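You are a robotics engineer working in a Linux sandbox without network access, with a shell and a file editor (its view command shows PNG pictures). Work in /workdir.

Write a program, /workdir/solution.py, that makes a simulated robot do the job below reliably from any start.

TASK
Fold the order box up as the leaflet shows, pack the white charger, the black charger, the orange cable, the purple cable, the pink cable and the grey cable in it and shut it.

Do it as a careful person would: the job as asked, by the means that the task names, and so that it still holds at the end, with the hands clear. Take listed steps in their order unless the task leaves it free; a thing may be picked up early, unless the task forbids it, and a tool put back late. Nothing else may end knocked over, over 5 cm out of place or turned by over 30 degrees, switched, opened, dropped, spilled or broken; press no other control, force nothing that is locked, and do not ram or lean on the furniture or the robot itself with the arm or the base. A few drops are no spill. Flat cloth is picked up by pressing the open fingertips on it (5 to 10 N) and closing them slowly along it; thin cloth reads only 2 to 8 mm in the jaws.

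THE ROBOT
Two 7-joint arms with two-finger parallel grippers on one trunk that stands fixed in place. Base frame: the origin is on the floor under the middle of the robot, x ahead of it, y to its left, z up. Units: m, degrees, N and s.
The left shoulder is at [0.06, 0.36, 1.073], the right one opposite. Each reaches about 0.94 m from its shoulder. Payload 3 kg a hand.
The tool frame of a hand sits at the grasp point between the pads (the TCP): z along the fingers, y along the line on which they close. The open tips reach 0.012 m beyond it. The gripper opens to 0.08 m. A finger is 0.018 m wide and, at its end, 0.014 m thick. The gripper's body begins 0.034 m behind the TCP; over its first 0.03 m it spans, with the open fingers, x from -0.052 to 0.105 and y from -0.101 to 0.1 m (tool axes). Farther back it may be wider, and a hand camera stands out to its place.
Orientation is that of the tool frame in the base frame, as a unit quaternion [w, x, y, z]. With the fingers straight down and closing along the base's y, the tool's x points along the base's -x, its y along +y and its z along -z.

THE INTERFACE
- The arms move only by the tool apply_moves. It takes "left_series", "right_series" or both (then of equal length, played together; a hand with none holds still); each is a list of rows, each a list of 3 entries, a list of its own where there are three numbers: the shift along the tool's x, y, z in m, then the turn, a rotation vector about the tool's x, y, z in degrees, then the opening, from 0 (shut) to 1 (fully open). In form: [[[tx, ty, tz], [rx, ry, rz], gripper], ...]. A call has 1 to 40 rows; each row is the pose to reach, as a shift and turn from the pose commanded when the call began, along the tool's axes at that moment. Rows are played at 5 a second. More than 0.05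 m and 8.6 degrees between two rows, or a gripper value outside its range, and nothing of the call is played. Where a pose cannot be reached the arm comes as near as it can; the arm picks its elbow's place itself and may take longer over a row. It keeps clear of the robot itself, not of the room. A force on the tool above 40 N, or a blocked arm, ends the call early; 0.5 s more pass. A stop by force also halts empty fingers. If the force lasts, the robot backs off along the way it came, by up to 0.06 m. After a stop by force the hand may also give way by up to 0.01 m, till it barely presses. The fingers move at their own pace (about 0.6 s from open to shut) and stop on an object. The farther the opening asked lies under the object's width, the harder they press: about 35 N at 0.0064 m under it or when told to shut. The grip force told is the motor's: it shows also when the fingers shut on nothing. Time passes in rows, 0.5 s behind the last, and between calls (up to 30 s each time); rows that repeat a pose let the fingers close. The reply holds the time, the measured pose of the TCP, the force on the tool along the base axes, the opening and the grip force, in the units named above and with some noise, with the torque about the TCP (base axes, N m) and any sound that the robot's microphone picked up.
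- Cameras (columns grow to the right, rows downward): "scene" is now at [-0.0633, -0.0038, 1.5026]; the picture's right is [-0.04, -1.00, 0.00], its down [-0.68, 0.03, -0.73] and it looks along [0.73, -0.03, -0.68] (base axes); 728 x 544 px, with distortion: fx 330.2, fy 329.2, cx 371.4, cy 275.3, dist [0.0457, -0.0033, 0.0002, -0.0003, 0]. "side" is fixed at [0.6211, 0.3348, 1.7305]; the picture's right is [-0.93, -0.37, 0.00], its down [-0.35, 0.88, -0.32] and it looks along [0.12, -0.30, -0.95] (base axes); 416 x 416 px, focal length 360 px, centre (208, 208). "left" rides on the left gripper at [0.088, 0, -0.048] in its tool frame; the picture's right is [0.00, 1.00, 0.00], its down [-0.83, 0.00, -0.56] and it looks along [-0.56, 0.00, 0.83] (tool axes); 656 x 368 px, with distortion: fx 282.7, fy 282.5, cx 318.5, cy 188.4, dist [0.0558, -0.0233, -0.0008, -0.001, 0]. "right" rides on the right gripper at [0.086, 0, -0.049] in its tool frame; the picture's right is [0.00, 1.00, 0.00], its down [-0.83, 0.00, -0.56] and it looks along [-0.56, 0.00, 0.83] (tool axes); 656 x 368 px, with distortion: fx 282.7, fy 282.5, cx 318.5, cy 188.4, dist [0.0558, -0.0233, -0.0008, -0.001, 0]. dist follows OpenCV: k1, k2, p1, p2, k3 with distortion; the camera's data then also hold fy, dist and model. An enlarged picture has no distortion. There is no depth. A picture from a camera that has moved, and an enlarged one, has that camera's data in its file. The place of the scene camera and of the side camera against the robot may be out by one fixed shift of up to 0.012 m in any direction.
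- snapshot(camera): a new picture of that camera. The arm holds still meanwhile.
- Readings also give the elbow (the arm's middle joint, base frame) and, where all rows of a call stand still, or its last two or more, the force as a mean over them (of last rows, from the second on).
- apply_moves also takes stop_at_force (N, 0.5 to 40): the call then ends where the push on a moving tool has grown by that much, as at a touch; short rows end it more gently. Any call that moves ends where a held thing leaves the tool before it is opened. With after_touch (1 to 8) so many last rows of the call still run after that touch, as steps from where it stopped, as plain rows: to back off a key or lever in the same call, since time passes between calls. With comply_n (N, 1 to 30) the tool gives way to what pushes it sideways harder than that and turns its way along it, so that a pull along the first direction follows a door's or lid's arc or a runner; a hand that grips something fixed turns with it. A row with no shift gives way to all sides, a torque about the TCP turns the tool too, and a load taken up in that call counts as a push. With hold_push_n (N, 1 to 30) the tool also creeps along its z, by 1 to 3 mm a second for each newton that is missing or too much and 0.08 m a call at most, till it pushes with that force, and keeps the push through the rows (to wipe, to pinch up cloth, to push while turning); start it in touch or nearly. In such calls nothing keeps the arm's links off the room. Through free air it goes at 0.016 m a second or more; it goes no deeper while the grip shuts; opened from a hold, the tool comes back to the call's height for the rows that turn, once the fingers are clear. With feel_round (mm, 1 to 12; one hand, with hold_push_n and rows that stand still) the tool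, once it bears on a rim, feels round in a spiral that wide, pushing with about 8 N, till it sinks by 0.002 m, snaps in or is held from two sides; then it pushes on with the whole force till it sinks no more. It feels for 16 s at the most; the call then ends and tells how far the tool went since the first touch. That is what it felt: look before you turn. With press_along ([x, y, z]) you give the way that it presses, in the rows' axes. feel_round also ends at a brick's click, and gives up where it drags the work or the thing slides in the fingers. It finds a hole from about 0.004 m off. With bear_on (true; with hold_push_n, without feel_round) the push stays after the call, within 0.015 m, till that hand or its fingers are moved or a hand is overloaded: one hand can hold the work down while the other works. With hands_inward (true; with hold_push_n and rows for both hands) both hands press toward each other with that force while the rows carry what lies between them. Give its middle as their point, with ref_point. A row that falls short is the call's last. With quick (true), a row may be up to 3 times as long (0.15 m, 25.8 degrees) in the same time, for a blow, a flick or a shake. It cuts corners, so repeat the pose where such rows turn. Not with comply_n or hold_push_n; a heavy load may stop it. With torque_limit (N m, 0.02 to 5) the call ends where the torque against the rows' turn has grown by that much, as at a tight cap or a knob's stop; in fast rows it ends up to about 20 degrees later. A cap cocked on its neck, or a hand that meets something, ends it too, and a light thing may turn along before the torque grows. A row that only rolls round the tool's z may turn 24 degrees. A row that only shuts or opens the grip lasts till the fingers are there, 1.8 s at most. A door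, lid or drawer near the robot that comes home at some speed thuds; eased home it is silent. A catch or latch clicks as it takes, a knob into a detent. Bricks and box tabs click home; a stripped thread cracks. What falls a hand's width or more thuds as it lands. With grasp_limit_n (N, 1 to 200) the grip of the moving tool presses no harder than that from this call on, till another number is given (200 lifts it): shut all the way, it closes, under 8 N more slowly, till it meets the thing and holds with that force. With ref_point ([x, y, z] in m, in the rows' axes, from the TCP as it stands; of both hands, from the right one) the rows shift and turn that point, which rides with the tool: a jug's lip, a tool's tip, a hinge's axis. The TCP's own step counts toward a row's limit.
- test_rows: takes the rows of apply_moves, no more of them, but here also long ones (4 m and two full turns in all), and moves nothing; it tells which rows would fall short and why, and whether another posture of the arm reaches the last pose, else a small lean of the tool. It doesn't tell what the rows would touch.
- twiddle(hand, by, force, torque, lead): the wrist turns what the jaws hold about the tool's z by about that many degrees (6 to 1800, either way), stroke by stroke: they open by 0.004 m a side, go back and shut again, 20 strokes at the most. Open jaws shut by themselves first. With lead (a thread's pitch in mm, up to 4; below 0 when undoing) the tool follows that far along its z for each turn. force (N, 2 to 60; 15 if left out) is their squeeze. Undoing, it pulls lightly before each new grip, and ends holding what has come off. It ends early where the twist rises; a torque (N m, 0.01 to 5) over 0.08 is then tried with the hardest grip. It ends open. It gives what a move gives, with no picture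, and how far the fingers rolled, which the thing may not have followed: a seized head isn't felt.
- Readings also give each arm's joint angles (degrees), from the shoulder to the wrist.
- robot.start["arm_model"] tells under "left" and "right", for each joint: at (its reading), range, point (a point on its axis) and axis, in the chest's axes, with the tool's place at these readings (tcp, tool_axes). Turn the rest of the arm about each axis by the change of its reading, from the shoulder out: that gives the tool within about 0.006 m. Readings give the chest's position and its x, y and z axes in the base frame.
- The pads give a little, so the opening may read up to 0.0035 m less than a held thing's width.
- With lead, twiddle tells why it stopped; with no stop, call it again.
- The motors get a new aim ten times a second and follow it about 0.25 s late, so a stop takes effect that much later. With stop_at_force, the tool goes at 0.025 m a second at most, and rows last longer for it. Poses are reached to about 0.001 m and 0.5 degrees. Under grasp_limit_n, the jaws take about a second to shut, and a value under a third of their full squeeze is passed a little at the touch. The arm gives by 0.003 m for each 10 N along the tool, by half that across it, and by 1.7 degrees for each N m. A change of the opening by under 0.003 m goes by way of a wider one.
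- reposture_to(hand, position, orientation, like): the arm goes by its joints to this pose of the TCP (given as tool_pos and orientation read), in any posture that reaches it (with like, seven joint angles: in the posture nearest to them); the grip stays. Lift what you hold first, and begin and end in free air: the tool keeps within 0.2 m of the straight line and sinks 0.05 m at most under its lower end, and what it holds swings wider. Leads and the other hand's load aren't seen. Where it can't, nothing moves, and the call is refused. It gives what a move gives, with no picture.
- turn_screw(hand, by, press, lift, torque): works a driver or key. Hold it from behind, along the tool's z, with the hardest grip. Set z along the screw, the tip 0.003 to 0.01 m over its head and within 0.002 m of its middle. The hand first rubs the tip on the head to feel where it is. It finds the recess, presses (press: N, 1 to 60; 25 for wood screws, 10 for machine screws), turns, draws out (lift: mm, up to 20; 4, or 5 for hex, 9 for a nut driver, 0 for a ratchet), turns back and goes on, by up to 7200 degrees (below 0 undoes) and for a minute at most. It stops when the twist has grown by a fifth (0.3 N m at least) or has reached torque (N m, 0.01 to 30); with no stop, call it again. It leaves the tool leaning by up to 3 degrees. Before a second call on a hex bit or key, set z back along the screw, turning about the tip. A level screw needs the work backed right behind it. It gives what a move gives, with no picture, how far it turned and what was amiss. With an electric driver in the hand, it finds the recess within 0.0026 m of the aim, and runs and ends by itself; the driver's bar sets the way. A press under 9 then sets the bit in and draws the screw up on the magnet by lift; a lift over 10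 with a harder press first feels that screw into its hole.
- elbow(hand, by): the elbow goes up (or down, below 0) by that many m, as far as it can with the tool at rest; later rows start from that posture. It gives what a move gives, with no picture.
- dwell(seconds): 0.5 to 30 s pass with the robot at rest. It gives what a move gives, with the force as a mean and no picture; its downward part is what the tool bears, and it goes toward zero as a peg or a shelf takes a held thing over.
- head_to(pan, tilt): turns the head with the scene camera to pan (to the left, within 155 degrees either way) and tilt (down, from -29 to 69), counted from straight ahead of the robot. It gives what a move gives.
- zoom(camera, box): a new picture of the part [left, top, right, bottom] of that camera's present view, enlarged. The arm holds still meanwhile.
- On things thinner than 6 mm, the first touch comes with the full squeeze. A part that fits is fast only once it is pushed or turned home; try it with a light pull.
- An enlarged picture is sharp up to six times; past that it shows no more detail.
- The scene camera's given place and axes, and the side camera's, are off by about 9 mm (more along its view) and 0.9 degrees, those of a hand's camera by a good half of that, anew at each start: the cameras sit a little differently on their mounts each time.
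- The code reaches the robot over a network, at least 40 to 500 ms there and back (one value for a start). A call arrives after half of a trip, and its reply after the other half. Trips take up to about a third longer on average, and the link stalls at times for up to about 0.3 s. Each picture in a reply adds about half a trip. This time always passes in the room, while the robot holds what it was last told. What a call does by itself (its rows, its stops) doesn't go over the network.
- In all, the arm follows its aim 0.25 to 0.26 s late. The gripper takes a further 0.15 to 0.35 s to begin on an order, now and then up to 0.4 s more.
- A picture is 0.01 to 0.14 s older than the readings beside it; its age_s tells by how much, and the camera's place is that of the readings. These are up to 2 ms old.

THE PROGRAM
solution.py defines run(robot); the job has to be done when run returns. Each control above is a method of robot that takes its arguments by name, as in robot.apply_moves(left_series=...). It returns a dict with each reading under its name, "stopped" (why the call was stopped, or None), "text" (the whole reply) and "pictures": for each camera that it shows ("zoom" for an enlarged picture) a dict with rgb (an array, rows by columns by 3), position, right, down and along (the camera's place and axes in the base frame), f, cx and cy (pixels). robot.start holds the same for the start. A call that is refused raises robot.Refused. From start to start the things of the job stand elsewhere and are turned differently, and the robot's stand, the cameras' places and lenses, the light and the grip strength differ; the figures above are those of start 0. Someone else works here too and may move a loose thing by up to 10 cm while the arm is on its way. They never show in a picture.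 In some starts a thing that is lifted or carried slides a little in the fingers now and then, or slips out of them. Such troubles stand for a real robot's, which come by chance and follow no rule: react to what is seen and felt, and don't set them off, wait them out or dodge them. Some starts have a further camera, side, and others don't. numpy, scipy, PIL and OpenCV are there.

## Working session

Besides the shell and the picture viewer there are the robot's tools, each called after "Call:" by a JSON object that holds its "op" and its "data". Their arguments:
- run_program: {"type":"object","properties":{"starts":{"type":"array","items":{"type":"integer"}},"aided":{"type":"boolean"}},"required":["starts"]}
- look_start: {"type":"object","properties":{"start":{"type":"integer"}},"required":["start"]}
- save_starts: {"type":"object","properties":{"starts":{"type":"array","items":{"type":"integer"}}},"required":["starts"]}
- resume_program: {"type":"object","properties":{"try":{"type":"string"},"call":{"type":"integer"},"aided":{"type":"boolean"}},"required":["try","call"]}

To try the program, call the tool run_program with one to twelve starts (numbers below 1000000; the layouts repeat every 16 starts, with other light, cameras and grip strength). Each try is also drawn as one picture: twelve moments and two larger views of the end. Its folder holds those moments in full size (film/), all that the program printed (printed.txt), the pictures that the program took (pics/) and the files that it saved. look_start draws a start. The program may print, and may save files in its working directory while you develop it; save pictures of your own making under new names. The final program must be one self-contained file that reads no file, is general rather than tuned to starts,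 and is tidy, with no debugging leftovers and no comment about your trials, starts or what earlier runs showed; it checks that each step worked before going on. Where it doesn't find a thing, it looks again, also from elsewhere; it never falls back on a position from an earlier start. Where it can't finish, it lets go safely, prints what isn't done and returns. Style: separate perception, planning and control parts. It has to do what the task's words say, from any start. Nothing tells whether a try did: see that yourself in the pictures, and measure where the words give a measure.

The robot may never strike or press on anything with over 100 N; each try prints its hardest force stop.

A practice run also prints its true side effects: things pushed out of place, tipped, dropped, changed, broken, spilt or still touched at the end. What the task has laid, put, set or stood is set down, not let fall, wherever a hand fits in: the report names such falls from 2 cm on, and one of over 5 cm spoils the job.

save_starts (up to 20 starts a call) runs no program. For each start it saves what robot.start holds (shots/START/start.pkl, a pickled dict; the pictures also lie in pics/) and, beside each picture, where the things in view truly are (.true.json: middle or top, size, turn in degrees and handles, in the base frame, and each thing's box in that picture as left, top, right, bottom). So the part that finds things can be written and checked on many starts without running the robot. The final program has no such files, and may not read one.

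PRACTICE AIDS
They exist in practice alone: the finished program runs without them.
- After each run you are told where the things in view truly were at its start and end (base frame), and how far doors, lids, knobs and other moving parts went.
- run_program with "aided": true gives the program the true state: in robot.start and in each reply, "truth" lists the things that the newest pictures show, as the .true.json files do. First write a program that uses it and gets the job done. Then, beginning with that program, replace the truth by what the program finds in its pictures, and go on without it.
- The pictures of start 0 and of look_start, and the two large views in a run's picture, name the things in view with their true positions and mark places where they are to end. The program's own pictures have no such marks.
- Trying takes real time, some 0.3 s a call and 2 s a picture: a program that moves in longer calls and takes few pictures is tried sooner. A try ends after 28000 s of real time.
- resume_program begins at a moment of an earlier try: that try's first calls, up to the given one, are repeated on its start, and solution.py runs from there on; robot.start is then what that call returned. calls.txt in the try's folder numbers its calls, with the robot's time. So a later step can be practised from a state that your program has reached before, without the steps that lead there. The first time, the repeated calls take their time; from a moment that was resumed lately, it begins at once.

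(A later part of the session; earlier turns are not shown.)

```bash
cd /workdir && ls && wc -l src/*.py dev/* 2>/dev/null; cat src/a_geometry.py src/b1_model.py
```

```text
dev
pics
runs
shots
solution.py
src
start0
    121 src/a_geometry.py
    106 src/b1_model.py
    287 src/b2_perception.py
    168 src/b3_items.py
     44 src/b4_eyes.py
    210 src/c1_goods.py
    193 src/c2_folds.py
    128 src/d_control.py
    403 src/e_job.py
     23 dev/c1.py
     66 dev/dbg.py
     20 dev/e1.py
     15 dev/e10.py
     28 dev/e11.py
     23 dev/e12.py
     15 dev/e13.py
     21 dev/e14.py
     30 dev/e2.py
     32 dev/e3.py
     29 dev/e4.py
     25 dev/e5.py
     14 dev/e6.py
     18 dev/e7.py
     10 dev/e8.py
     22 dev/e9.py
      6 dev/ed.py
     45 dev/kin.py
     10 dev/lay.py
    197 dev/layouts.pk
      4 dev/lg
     80 dev/lib0.py
    154 dev/lib1.py
      2 dev/mk
     12 dev/mont.py
     21 dev/off.py
     16 dev/t.py
     26 dev/t2.py
     14 dev/t3.py
     23 dev/t4.py
     26 dev/t5.py
     17 dev/t6.py
     21 dev/t7.py
     17 dev/vf.py
     15 dev/vis.py
     13 dev/vw.py
   2770 total
"""Folds the order box, packs the chargers and the cables and shuts it.

Lengths are in mm and angles in degrees. Heights called z are counted from the table
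top. The box frame sits under the middle of the box's base, with y towards the lid.
"""
import re
from collections import namedtuple
from functools import partial
from itertools import product

import cv2
import numpy as np
from scipy.spatial.transform import Rotation

# ======================================================================================
# Geometry
# ======================================================================================

HANDS = ("left", "right")
X, Y, Z = np.eye(3)
FINGERS_DOWN = np.diag([-1.0, 1.0, -1.0])
TIP = 12.2            # from the TCP to the finger tips
FINGER_HALF = 8.6     # half the width of a finger
FINGER_THICK = 13.3
FULL_GAP = 80.0

Pose = namedtuple("Pose", "p R gap")


class Failed(Exception):
    """A step did not work."""


def sin(degrees):
    return np.sin(np.radians(degrees))


def cos(degrees):
    return np.cos(np.radians(degrees))


def heading(v):
    return float(np.degrees(np.arctan2(v[1], v[0])))


def towards(degrees):
    return np.array([cos(degrees), sin(degrees)])


def wrap(degrees, period=360.0):
    return (degrees + period / 2) % period - period / 2


def unit(v):
    return np.asarray(v, float) / np.linalg.norm(v)


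def turn(axis, degrees):
    x, y, z = unit(axis)
    k = np.array([[0, -z, y], [z, 0, -x], [-y, x, 0]])
    return np.eye(3) + sin(degrees) * k + (1 - cos(degrees)) * k @ k


def turn_vector(R):
    return np.degrees(Rotation.from_matrix(R).as_rotvec())


def between(a, b, share):
    swing = Rotation.from_rotvec(np.radians(turn_vector(a.R.T @ b.R)) * share)
    return Pose(a.p + (b.p - a.p) * share, a.R @ swing.as_matrix(),
                a.gap + (b.gap - a.gap) * share)


def shifted(pose, shift):
    return pose._replace(p=pose.p + shift)


class Frame:
    """A level frame that lies on the table."""

    def __init__(self, x, y, height, yaw=0.0):
        self.origin = np.array([x, y, height], float)
        self.xy = self.origin[:2]
        self.yaw = float(yaw)
        self.R = turn(Z, yaw)

    def to_base(self, points):
        return self.origin + np.asarray(points, float) @ self.R.T

    def from_base(self, points):
        return (np.asarray(points, float) - self.origin) @ self.R

    def moved(self, x=0.0, y=0.0, yaw=0.0):
        return Frame(*self.to_base([x, y, 0]), self.yaw + yaw)

    def blend(self, other, share):
        return Frame(*(self.origin + (other.origin - self.origin) * share),
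                     self.yaw + wrap(other.yaw - self.yaw) * share)

    def near(self, other, distance, angle):
        return (np.linalg.norm(self.xy - other.xy) <= distance
                and abs(wrap(self.yaw - other.yaw)) <= angle)

    def down(self, x, y, z, yaw=0.0, gap=0.0, about_x=0.0, about_y=0.0, edge=(0, 0)):
        """Pose of a hand that points down, leaning about the frame's x and y axes.

        The point of the tips that lies `edge` beside their middle is put at (x, y, z).
        At yaw 0 the fingers close along y and the camera is on the side of -x.
        """
        lean = turn(X, about_x) @ turn(Y, about_y)
        tcp = np.array([x, y, z]) + lean @ [-edge[0], -edge[1], TIP]
        return Pose(self.to_base(tcp), self.R @ lean @ turn(Z, yaw) @ FINGERS_DOWN, gap)

    def aimed(self, tips, along, camera_side, gap):
        """Pose of a hand whose fingers end at `tips` and point `along`."""
        z = unit(along)
        x = unit(camera_side - z * (z @ camera_side))
        return Pose(self.to_base(tips - z * TIP),
                    self.R @ np.stack([x, np.cross(z, x), z], axis=1), gap)


# ======================================================================================
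# The things of the job
# ======================================================================================

CARD = 3.0
WALL = 50.0
HALF_X, HALF_Y = 91.5, 86.5
EAR_Y = 83.3
FRONT_EDGE = -191.4
LID_LENGTH, LID_HALF = 163.5, 87.0
FLAP_LENGTH = 42.0
SIGNS = (-1, 1)

Panel = namedtuple("Panel", "parent hinge outward outline")


def make_panels():
    """The panels of the flat blank, each after the one it hangs on."""
    panels = {}

    def add(name, parent, outward, outline):
        points = np.array(outline, float)
        hinge = np.r_[points[0], CARD / 2]
        if cv2.contourArea(points.astype(np.float32), oriented=True) < 0:
            points = points[::-1]
        panels[name] = Panel(parent, hinge, outward, points)

    def strip(half, start, end):
        return [(-half, start), (half, start), (half, end), (-half, end)]

    add("base", None, Y, strip(HALF_X, -HALF_Y, HALF_Y))
    add("front", "base", -Y, strip(93, -HALF_Y, -137))
    add("rim", "front", -Y, strip(89, -137, -144))
    add("inner", "rim", -Y, [(-89, -144), (89, -144), (86.6, FRONT_EDGE), (-86.6, FRONT_EDGE)])
    add("back", "base", Y, strip(HALF_X, HALF_Y, 136.5))
    add("lid", "back", Y, strip(LID_HALF, 136.5, 300))
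    add("flap", "lid", Y, [(-82, 300), (82, 300), (77.5, 323), (70, 341.2), (-70, 341.2),
                           (-77.5, 323)])
    for sx in SIGNS:
        add(("tab", sx), "inner", -Y, np.add(strip(17.5, FRONT_EDGE, -194.5), (sx * 49.5, 0)))
        add(("side", sx), "base", sx * X, np.multiply(
            [(HALF_X, -EAR_Y), (141.5, -EAR_Y), (141.5, EAR_Y), (HALF_X, EAR_Y)], (sx, 1)))
        add(("wing", sx), "lid", sx * X, np.multiply(
            [(LID_HALF, 142), (103, 149), (118.5, 167.7), (129, 190), (129, 276.2),
             (LID_HALF, 292.4)], (sx, 1)))
        for sy in SIGNS:
            end = 141.8 - 1.3 * sy
            add(("ear", sx, sy), ("side", sx), sy * Y, np.multiply(
                [(94, EAR_Y), (139.6, EAR_Y), (139.6, end - 18.5), (129.5, end), (94, end)],
                (sx, sy)))
    return panels


PANELS = make_panels()


class Box(namedtuple("Box", "frame folds")):
    """Where the box is, and by how much each panel is folded up."""

    def folded(self, folds):
        return Box(self.frame, {**self.folds, **folds})

    def placements(self):
        """For each panel the turn and the shift from the flat blank to the base frame."""
        placed = {None: (self.frame.R, self.frame.origin)}
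        for name, panel in PANELS.items():
            R, t = placed[panel.parent]
            if self.folds.get(name):
                fold = turn(np.cross(panel.outward, Z), self.folds[name])
                R, t = R @ fold, R @ (panel.hinge - fold @ panel.hinge) + t
            placed[name] = (R, t)
        return placed


def both(kind, angle):
    return {(kind, sx): angle for sx in SIGNS}


def oval(length, width, squareness, middle=(0, 0)):
    circle = towards(np.arange(7.5, 360, 15)).T
    return np.sign(circle) * abs(circle) ** (2 / squareness) * [length / 2, width / 2] + middle


PRONGS = 17.0
Kind = namedtuple("Kind", "length width height body prongs")
CHARGER = Kind(40.0, 34.0, 24.0, oval(40, 34, 14), [oval(18, 3.5, 8, (28, 9.5 * s)) for s in SIGNS])
CABLE = Kind(66.0, 27.0, 18.0, oval(66, 26, 2.6), [])
BAND = oval(21, 27.5, 20)
GOODS = {"white charger": CHARGER, "black charger": CHARGER, "orange cable": CABLE,
         "purple cable": CABLE, "pink cable": CABLE, "grey cable": CABLE}


class Item(namedtuple("Item", "name xy yaw")):
    """A charger or a cable: the middle of its body, and where its prongs point."""

    @property
    def kind(self):
        return GOODS[self.name]

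    def place(self, points):
        return self.xy + np.asarray(points) @ turn(Z, self.yaw)[:2, :2].T

    def outline(self):
        return self.place(np.concatenate([self.kind.body, *self.kind.prongs]))
```

```bash
cd /workdir && cat src/b2_perception.py
```

```text
# ======================================================================================
# Perception: pictures
# ======================================================================================

class View:
    """A picture with its camera. `mount` is the camera's error: a shift and a turn."""

    def __init__(self, camera, picture, mount):
        self.camera = camera
        self.picture = picture
        self.rgb = np.asarray(picture["rgb"], np.float32)
        self.mount_at(mount)

    def mount_at(self, mount):
        axes = np.array([self.picture[k] for k in ("right", "down", "along")], float)
        self.mount = np.array(mount, float)
        self.position = np.array(self.picture["position"]) * 1000 + self.mount[:3] @ axes
        self.axes = Rotation.from_rotvec(np.radians(self.mount[3:])).as_matrix() @ axes

    def project(self, points):
        seen = (np.asarray(points) - self.position) @ self.axes.T
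        x, y = (np.clip(seen[..., i] / np.maximum(seen[..., 2], 1.0), -8, 8) for i in (0, 1))
        k1, k2, p1, p2, k3 = self.picture.get("dist", np.zeros(5))
        r = np.minimum(x * x + y * y, 2.2)
        radial = 1 + r * (k1 + r * (k2 + r * k3))
        u = x * radial + 2 * p1 * x * y + p2 * (r + 2 * x * x)
        v = y * radial + 2 * p2 * x * y + p1 * (r + 2 * y * y)
        f = self.picture["f"]
        return np.stack([f * u + self.picture["cx"] - 0.5,
                         self.picture.get("fy", f) * v + self.picture["cy"] - 0.5], axis=-1)

    def slant(self, xy, level):
        """How far a point there seems to shift on that level for each mm of its height."""
        return (xy - self.position[:2]) / (self.position[2] - level)

    def shows(self, pixels, border=2):
        rows, columns = self.rgb.shape[:2]
        if self.camera in HANDS:
            rows = 0.72 * rows    # the fingers fill the rest
        u, v = pixels[..., 0], pixels[..., 1]
        return (u > border) & (u < columns - 1 - border) & (v > border) & (v < rows - border)

    def read(self, image, pixels):
        pixels = pixels.astype(np.float32)
        return cv2.remap(image, pixels[..., 0], pixels[..., 1], cv2.INTER_LINEAR,
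                         borderMode=cv2.BORDER_REPLICATE)

    def grey(self, height):
        """The colour of the table in this picture."""
        smooth = cv2.blur(self.rgb, (3, 3))
        pixels = self.project(Plan((560, 1000), (-420, 520), 5.0).points(height))
        colours = self.read(smooth, pixels)[self.shows(pixels)]
        if len(colours) < 400:
            colours = smooth[::4, ::4].reshape(-1, 3)
        colours = colours[colours[:, 1] >= 0.7 * np.percentile(colours[:, 1], 80)] + 1
        colours = colours[colours[:, 2] >= np.percentile(colours[:, 2], 88)]
        return np.median(colours, axis=0)

    def balance(self, grey):
        """Takes the colour cast out, and marks what is card."""
        self.colour = self.rgb / grey.astype(np.float32)
        self.tan = self.colour[..., 0] - self.colour[..., 2]
        red, green, blue = cv2.split(cv2.GaussianBlur(self.colour, (0, 0), 1.0))
        warmth = (red - blue) / (red + 0.02)
        yellow = (green - blue) / np.maximum(red - blue, 0.02)
        self.card = ((warmth > 0.22) & (warmth < 0.66) & (red - blue > 0.085)
                     & (yellow > 0.3) & (yellow < 0.85)).astype(np.float32)


class Plan:
    """A grid over a part of the table. Its rows run along y and its columns along x."""

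    def __init__(self, x_range, y_range, cell):
        self.corner = np.array([x_range[0], y_range[0]], float)
        self.cell = cell
        self.xy = np.stack(np.meshgrid(np.arange(*x_range, cell), np.arange(*y_range, cell)), -1)

    def points(self, height):
        return np.dstack([self.xy, np.full(self.xy.shape[:2], height)])

    def of(self, view, image, height, unseen=0.0):
        """The image as it would look from above if all of it lay at that height."""
        pixels = view.project(self.points(height))
        flat = view.read(image, pixels)
        flat[~view.shows(pixels)] = unseen
        return flat

    def mask(self, outlines):
        return fill([(o - self.corner) / self.cell for o in outlines], self.xy.shape[:2])


def fill(outlines, shape):
    mask = np.zeros(shape, np.uint8)
    for outline in outlines:
        hull = cv2.convexHull(np.round(np.asarray(outline) * 8).astype(np.int32))
        cv2.fillConvexPoly(mask, hull, 1, shift=3)
    return mask


def disc(radius):
    size = 2 * int(round(radius)) + 1
    return cv2.getStructuringElement(cv2.MORPH_ELLIPSE, (size, size))


def shadow(view, points, height):
    """Where the rays from the camera through the points meet a level plane."""
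    rays = points - view.position
    return (view.position + rays * (height - view.position[2]) / rays[:, 2:])[:, :2]


# ======================================================================================
# Perception: the box
# ======================================================================================

def faces(view, box):
    """For each panel its placement and the level of the face that the camera sees."""
    for name, (R, t) in box.placements().items():
        if name is not None:
            yield name, R, t, CARD if (view.position - t) @ R[:, 2] > CARD / 2 else 0.0


def raised(points, level):
    return np.c_[points, np.full(len(points), level)]


def face_outlines(view, box):
    return [raised(PANELS[name].outline, level) @ R.T + t for name, R, t, level in faces(view, box)]


def meets_box(view, box, points):
    """Tells which rays from the camera through the points meet a panel."""
    met = np.zeros(len(points), bool)
    for name, R, t, level in faces(view, box):
        eye, rays = (view.position - t) @ R, (points - view.position) @ R
        spots = eye[:2] + rays[:, :2] * (level - eye[2]) / (rays[:, 2:] + 1e-9)
        outline = PANELS[name].outline
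        inside = np.ones(len(points), bool)
        for a, b in zip(outline, np.roll(outline, -1, axis=0)):
            inside &= (spots - a) @ unit([b[1] - a[1], a[0] - b[0]]) < 1.6
        met |= inside
    return met


class Rim:
    """Points on the box's outline in one view, matched to the edges in the picture."""

    def __init__(self, view, box, reach):
        self.view = view
        names, flat, along, out = [], [], [], []
        for index, (name, R, t, level) in enumerate(faces(view, box)):
            outline = raised(PANELS[name].outline, level)
            if abs(unit(R @ outline.mean(0) + t - view.position) @ R[:, 2]) < 0.15:
                continue
            for a, b in zip(outline, np.roll(outline, -1, axis=0)):
                for s in np.arange(3.0, np.linalg.norm(b - a) - 2.5, 5.0):
                    names.append(index)
                    flat.append(a + unit(b - a) * s)
                along += [R @ unit(b - a)] * (len(flat) - len(along))
                out += [R @ np.cross(unit(b - a), Z)] * (len(flat) - len(out))
        self.panel, self.flat = np.array(names), np.array(flat)
        points = self.points(box)
        side = np.cross(along, points - view.position)
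        side *= (np.sign(np.sum(side * out, 1)) / np.linalg.norm(side, axis=1))[:, None]
        pixels = view.project(points)
        self.across = view.project(points + side) - pixels    # pixels for each mm
        self._keep(view.shows(pixels, 5) & ~meets_box(view, box, points + 2.5 * side)
                   & ~meets_box(view, box, points + 7 * side))
        self.expected = len(self.flat)
        self.edge = view.project(self.points(box))
        if self.expected:
            self._match(reach)

    def points(self, box):
        placed = box.placements()
        R, t = (np.array([placed[name][i] for name in PANELS])[self.panel] for i in (0, 1))
        return np.einsum("nij,nj->ni", R, self.flat) + t

    def misses(self, box):
        """How far each point lies from its edge, in mm."""
        offset = self.view.project(self.points(box)) - self.edge
        return np.sum(offset * self.across, 1) / np.sum(self.across ** 2, 1)

    def _keep(self, chosen):
        self.panel, self.flat = self.panel[chosen], self.flat[chosen]
        self.across = self.across[chosen]

    def _match(self, reach):
        view, rows = self.view, np.arange(self.expected)
        scale = np.linalg.norm(self.across, axis=1, keepdims=True)
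        span = np.clip(reach * scale, 2.5, 45.0)
        steps = np.arange(-2 * int(span.max()) - 10, 2 * int(span.max()) + 11) / 2
        pixels = self.edge[:, None] + steps[:, None] * (self.across / scale)[:, None]
        tan = view.read(cv2.GaussianBlur(view.tan, (0, 0), 0.9), pixels)
        inner, outer = np.roll(tan, 6, 1), np.roll(tan, -7, 1)
        drop = (np.roll(tan, 2, 1) - np.roll(tan, -2, 1))
        fits = ((np.roll(view.read(view.card, pixels), 6, 1) > 0.5) & (outer < 0.5 * inner)
                & (abs(steps) <= span) & view.shows(pixels)
                & (drop >= np.roll(drop, 1, 1)) & (drop > np.roll(drop, -1, 1)))
        best = np.argmax(np.where(fits, drop * (1 - 0.4 * abs(steps) / span), -1), 1)
        before, at, after = (drop[rows, best + k] for k in (-1, 0, 1))
        fine = 0.25 * (before - after) / np.minimum(before - 2 * at + after, -1e-6)
        found = fits[rows, best]
        self.edge = (self.edge + (steps[best] + fine)[:, None] * self.across / scale)[found]
        self._keep(found)


def fit_box(views, box, hinges=(), cameras=(), place=True, height=False, reach=12.0):
    """Fits the box's outline to the pictures.

    Free are the box's place, the height of the table, the named hinges and the mounts
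    of the named cameras. Gives the box and the share of its outline that was found.
    """
    spread = np.array([30.0 * place] * 2 + [30.0 * height, 10.0 * place] + [15.0] * len(hinges)
                      + [12.0, 12.0, 12.0, 1.0, 1.0, 1.0] * len(cameras))
    free = np.flatnonzero(spread)
    start, mounts = box, [view.mount for view in views]

    def apply(values):
        for view, mount in zip(views, mounts):
            if view.camera in cameras:
                first = 4 + len(hinges) + 6 * cameras.index(view.camera)
                view.mount_at(mount + values[first:first + 6])
        frame = Frame(*(start.frame.origin + values[:3]), start.frame.yaw + values[3])
        return Box(frame, start.folds).folded(
            {name: start.folds.get(name, 0.0) + v for name, v in zip(hinges, values[4:])})

    def misses(values):
        moved = apply(values)
        return np.concatenate([rim.misses(moved) for rim in rims])

    values = np.zeros(len(spread))
    for span in np.r_[reach, np.geomspace(reach, 3.0, 4)]:
        box = apply(values)
        rims = [Rim(view, box, span) for view in views]
        miss = misses(values)
        if len(miss) < 15:
            return box, 0.0
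        slopes = np.stack([(misses(values + 0.05 * np.eye(len(values))[i]) - miss) / 0.05
                           for i in free], axis=1)
        prior, change = np.diag(2.0 / spread[free] ** 2), np.zeros(len(free))
        for tolerance in np.geomspace(span, max(span / 6, 0.8), 8):
            weighted = slopes.T / (1 + ((miss + slopes @ change) / tolerance) ** 2) ** 2
            change = -np.linalg.solve(weighted @ slopes + prior,
                                      weighted @ miss + prior @ values[free])
        values[free] += change
    found = np.sum(abs(misses(values)) < 2.0) / sum(rim.expected for rim in rims)
    return apply(values), float(found)


def search_box(view, box, yaws):
    """Looks for the box, folded as it is, all over the table."""
    height = box.frame.origin[2]
    plan, patch = Plan((330, 1000), (-520, 760), 5.0), Plan((-380, 385), (-380, 385), 5.0)
    evidence = plan.of(view, view.card - 0.4, height)
    allowed = (abs(plan.xy[..., 0] - 700) < 200) & (abs(plan.xy[..., 1] - 100) < 400)
    best, found = -np.inf, box
    for yaw in yaws:
        turned = box._replace(frame=Frame(*box.frame.origin, yaw))
        shape = patch.mask([shadow(view, outline, height) - box.frame.xy
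                            for outline in face_outlines(view, turned)])
        kernel = 2.0 * shape - cv2.dilate(shape, disc(3))
        score = np.where(allowed, cv2.filter2D(evidence, -1, kernel,
                                               borderType=cv2.BORDER_CONSTANT), -np.inf)
        if score.max() > best:
            best, at = score.max(), np.unravel_index(score.argmax(), score.shape)
            found = box._replace(frame=Frame(*plan.xy[at], height, yaw))
    return found


def scan_fold(views, box, name, angles):
    """The box with that hinge at the angle at which it best covers the card in the pictures.

    Among angles that look alike, the one nearest to the present angle is taken.
    """
    angles = sorted(angles, key=lambda angle: abs(angle - box.folds.get(name, 0.0)))
    boxes = [box] + [box.folded({name: float(angle)}) for angle in angles]
    scores = np.zeros(len(boxes))
    for view in views:
        rows, columns = view.card.shape
        evidence = (view.card - 0.5) * view.shows(np.dstack(np.meshgrid(range(columns), range(rows))))
        area = (np.linalg.norm(view.position - box.frame.origin) / view.picture["f"]) ** 2
        for i, option in enumerate(boxes):
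            shape = fill([view.project(o) for o in face_outlines(view, option)], view.card.shape)
            scores[i] += area * evidence[shape > 0].sum()
    return boxes[int(np.argmax(scores > scores.max() - 100))]
```

```bash
cd /workdir && cat src/b3_items.py src/b4_eyes.py
```

```text
# ======================================================================================
# Perception: the goods and the table
# ======================================================================================

# Lightness, redness and blueness against the table, for the sides and for the top.
LOOKS = {"white charger": [(-0.3, 0.0, 0.0), (0.35, 0.0, 0.05)],
         "black charger": [(-1.0, 0.0, 0.0), (-0.9, 0.0, 0.05)],
         "orange cable": [(-0.85, 0.85, -1.0), (-0.45, 0.85, -1.0)],
         "purple cable": [(-0.9, 0.55, 0.95), (-0.55, 0.6, 1.0)],
         "pink cable": [(-0.55, 0.75, 0.4), (-0.15, 0.75, 0.4)],
         "grey cable": [(-0.9, 0.0, 0.05), (-0.65, 0.0, 0.05)],
         "band": [(-0.3, 0.05, -0.1), (0.4, 0.0, 0.0)]}
BLUR, SURROUND, PATCH = 1.2, 8.0, 56.0
ALIKE = 0.6


def tones(colour):
    red, green, blue = cv2.split(np.log(np.clip(colour, 0, 1.5) + 0.06))
    return cv2.merge([(red + green + blue) / 3, 1.8 * (red - green), 1.8 * (blue - green)])


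def details(image, cell):
    """Leaves out both the grain and the soft shadows."""
    return (cv2.GaussianBlur(image, (0, 0), BLUR / cell)
            - cv2.GaussianBlur(image, (0, 0), SURROUND / cell))


def paint(item, slant, cell, looks=LOOKS):
    """The item in a plan view in which each mm of height shifts a point by `slant`.

    Gives its details and a weight for each cell; the plugs, which glint, count little.
    """
    half = cell * (PATCH // cell + 0.25)
    patch = Plan((-half, half + cell / 4), (-half, half + cell / 4), cell / 2)
    item, kind = item._replace(xy=np.zeros(2)), item.kind
    parts = [(item.name, kind.body, kind.height - 2)]
    if kind is CABLE:
        parts.append(("band", BAND, kind.height))
    image = np.zeros(patch.xy.shape[:2] + (3,), np.float32)
    for z in range(0, 24, 2):
        for name, outline, top in parts:
            if z <= top:
                spots = item.place(outline) + slant * (z - kind.height / 2) - patch.corner
                cv2.fillConvexPoly(image, np.round(spots / patch.cell * 8).astype(np.int32),
                                   looks[name][z == top], shift=3)
    body, lift = item.place(kind.body), slant * kind.height / 2
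    weight = patch.mask([np.r_[body + lift, body - lift]])
    weight = cv2.dilate(weight, disc(6 / patch.cell)).astype(np.float32)
    if kind is CABLE:
        weight -= 0.9 * patch.mask([item.place(oval(15, 14, 4, (21 * s, 0))) + 0.6 * lift
                                    for s in SIGNS])
    image, weight = (cv2.resize(a, None, fx=0.5, fy=0.5, interpolation=cv2.INTER_AREA)
                     for a in (image, weight))
    return details(image, cell), weight


def match_item(view, name, height, plan, yaws):
    """For each cell the best yaw of the item, and how alike it looks there (1 at most)."""
    level = height + GOODS[name].height / 2
    pixels = view.project(plan.points(level))
    zoom = np.linalg.norm(pixels[1:, 1:] - pixels[:-1, :-1], axis=-1).mean()
    colour = cv2.GaussianBlur(view.colour, (0, 0), float(np.clip(0.3 * zoom, 0.3, 2.0)))
    seen = details(tones(view.read(colour, pixels)), plan.cell)
    energy = np.sum(seen ** 2, axis=2)
    slant = view.slant(plan.xy.mean((0, 1)), level)
    scores = []
    for yaw in yaws:
        pattern, weight = paint(Item(name, None, yaw), slant, plan.cell)
        common = sum(cv2.filter2D(a, -1, b * weight)
                     for a, b in zip(cv2.split(seen), cv2.split(pattern)))
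        scores.append(2 * common / (cv2.filter2D(energy, -1, weight)
                                    + np.sum(pattern ** 2 * weight[..., None])))
    return (np.asarray(yaws, float)[np.argmax(scores, axis=0)],
            np.where(view.shows(pixels, 12), np.max(scores, axis=0), -1.0))


def peak(scores):
    return np.unravel_index(np.argmax(scores), scores.shape)


def prong_contrast(view, item, height):
    """How clearly two thin lines, light or dark, show where the prongs should be."""
    level = height + item.kind.height / 2
    patch = Plan((22, 37), (-18, 18.1), 0.5)
    pixels = view.project(np.dstack([item.place(patch.xy), patch.points(level)[..., 2]]))
    light = tones(view.read(view.colour, pixels))[..., 0]
    lines = abs(cv2.GaussianBlur(light, (0, 0), 3.0, sigmaY=1.2)
                - cv2.GaussianBlur(light, (0, 0), 3.0, sigmaY=4.0))
    lift = view.slant(item.xy, level) @ turn(Z, item.yaw)[:2, :2] * item.kind.height / 2
    body = item.kind.body * 1.18
    clear = ((1.0 - patch.mask([np.r_[body, body + lift]]))
             * (1 - 0.75 * patch.mask([np.r_[body, body - lift]])))
    strips = [clear * patch.mask([prong]) for prong in item.kind.prongs]
    return sum(np.sum(lines * strip) / (strip.sum() + 25) for strip in strips)


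def refine_item(view, item, height):
    """The item's exact place near the given one, and its likeness."""
    plan = Plan(item.xy[0] + [-64, 64], item.xy[1] + [-64, 64], 1.0)
    near = np.linalg.norm(plan.xy - item.xy, axis=-1) < 8
    options = []
    for quarter in (0, 90) if item.kind.prongs else (0,):
        yaws, scores = match_item(view, item.name, height, plan,
                                  item.yaw + quarter + np.arange(-14, 15, 2))
        at = peak(np.where(near, scores, -1.0))
        for half in (0, 180):
            option = Item(item.name, plan.xy[at], wrap(yaws[at] + half))
            prongs = prong_contrast(view, option, height) if item.kind.prongs else 0.0
            options.append((scores[at] + prongs, option, float(scores[at])))
    return max(options, key=lambda option: option[0])[1:]


def find_items(view, names, height, x_range, y_range, barred=None):
    """Those of the named items that show within the ranges, each with its likeness."""
    plan = Plan(np.add(x_range, (-60, 60)), np.add(y_range, (-60, 60)), 2.0)
    free = np.zeros(plan.xy.shape[:2], bool)
    free[30:-30, 30:-30] = True
    if barred is not None:
        free &= ~barred(plan.xy)
    maps = {name: match_item(view, name, height, plan, range(0, 180, 15)) for name in names}
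    found = {}
    while maps:
        name = max(maps, key=lambda n: np.max(maps[n][1], where=free, initial=-1.0))
        yaws, scores = maps.pop(name)
        at = peak(np.where(free, scores, -1.0))
        item, score = refine_item(view, Item(name, plan.xy[at], yaws[at]), height)
        if score > ALIKE:
            found[name] = item, score
            free &= cv2.dilate(plan.mask([item.outline()]), disc(5)) == 0
    return found


class Table:
    """What else is on the table, and where its near edge runs."""

    def __init__(self, views, box, items):
        self.frame = Frame(0, 0, box.frame.origin[2])
        self.plan = plan = Plan((440, 1100), (-620, 520), 3.0)
        height = self.frame.origin[2]
        bare, other, dark = np.zeros((3,) + plan.xy.shape[:2], bool)
        for view in views:
            seen = tones(plan.of(view, cv2.GaussianBlur(view.colour, (0, 0), 0.8), height, 1.0))
            shown = view.shows(view.project(plan.points(height)), 8)
            known = [shadow(view, outline, height) for outline in face_outlines(view, box)]
            known += [np.r_[item.outline(), shadow(view, raised(item.outline(), height + 24), height)]
                      for item in items]
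            shown &= cv2.dilate(plan.mask(known), disc(5)) == 0
            light = seen[..., 0]
            odd = ((light < -0.75) | (np.linalg.norm(seen[..., 1:], axis=2) > 0.3)
                   | (abs(light - cv2.GaussianBlur(light, (0, 0), 1.6)) > 0.075))
            other |= shown & odd
            bare |= shown & ~odd
            dark |= shown & (light < -0.6)
        rows = dark[:, :60].any(axis=1) & bare[:, :70].any(axis=1)
        self.edge = plan.xy[0, 60, 0] - plan.cell * np.median(np.argmax(dark[rows, 59::-1], axis=1))
        _, labels, stats, _ = cv2.connectedComponentsWithStats(other.astype(np.uint8))
        other &= (stats[labels, cv2.CC_STAT_AREA] > 25) & (plan.xy[..., 0] > self.edge + 45)
        self.other = cv2.morphologyEx(other.astype(np.uint8), cv2.MORPH_CLOSE, disc(15))
        self.room = plan.cell * (cv2.distanceTransform(1 - self.other, cv2.DIST_L2, 5)
                                 - cv2.distanceTransform(self.other, cv2.DIST_L2, 5))

    def clearance(self, points):
        """How far the points are from the other things on the table."""
        cells = np.round((np.asarray(points)[..., :2] - self.plan.corner) / self.plan.cell)
        cells = np.clip(cells, 0, np.array(self.room.shape[::-1]) - 1).astype(int)
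        return self.room[cells[..., 1], cells[..., 0]]


class Eyes:
    """Takes the pictures, and knows how the cameras sit and how high the table is."""

    def __init__(self, call):
        self.call = call
        self.mounts = {camera: np.zeros(6) for camera in (*HANDS, "scene")}
        self.casts = {camera: [] for camera in self.mounts}
        self.height = 750.0    # a usual table, till it is measured
        call("head_to", pan=0, tilt=45)
        self.wide = self.snap("scene")

    def snap(self, camera):
        return self._view(camera, self.call("snapshot", camera=camera)["pictures"][camera])

    def zoom(self, points):
        """An enlarged picture of the scene camera that shows all of the points."""
        self.wide.mount_at(self.mounts["scene"])
        pixels, size = self.wide.project(points), np.array(self.wide.rgb.shape[1::-1])
        half = size * min(np.max(np.ptp(pixels, axis=0) / size) / 2 + 0.01, 0.5)
        middle = np.clip((pixels.min(0) + pixels.max(0)) / 2, half, size - half)
        reply = self.call("zoom", camera="scene", box=np.r_[middle - half, middle + half].tolist())
        return self._view("scene", reply["pictures"]["zoom"])

    def zoom_table(self, x_range, y_range):
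        return self.zoom([(x, y, self.height) for x in x_range for y in y_range])

    def zoom_box(self, box):
        return self.zoom(np.concatenate(face_outlines(self.wide, box)))

    def adopt(self, views):
        self.mounts.update({view.camera: view.mount for view in views})

    def balance(self, view):
        view.balance(np.median(self.casts[view.camera], axis=0) * view.grey(self.height)[1])

    def _view(self, camera, picture):
        view = View(camera, picture, self.mounts[camera])
        if len(self.casts[camera]) < 5:
            grey = view.grey(self.height)
            self.casts[camera].append(grey / grey[1])
        self.balance(view)
        return view
```

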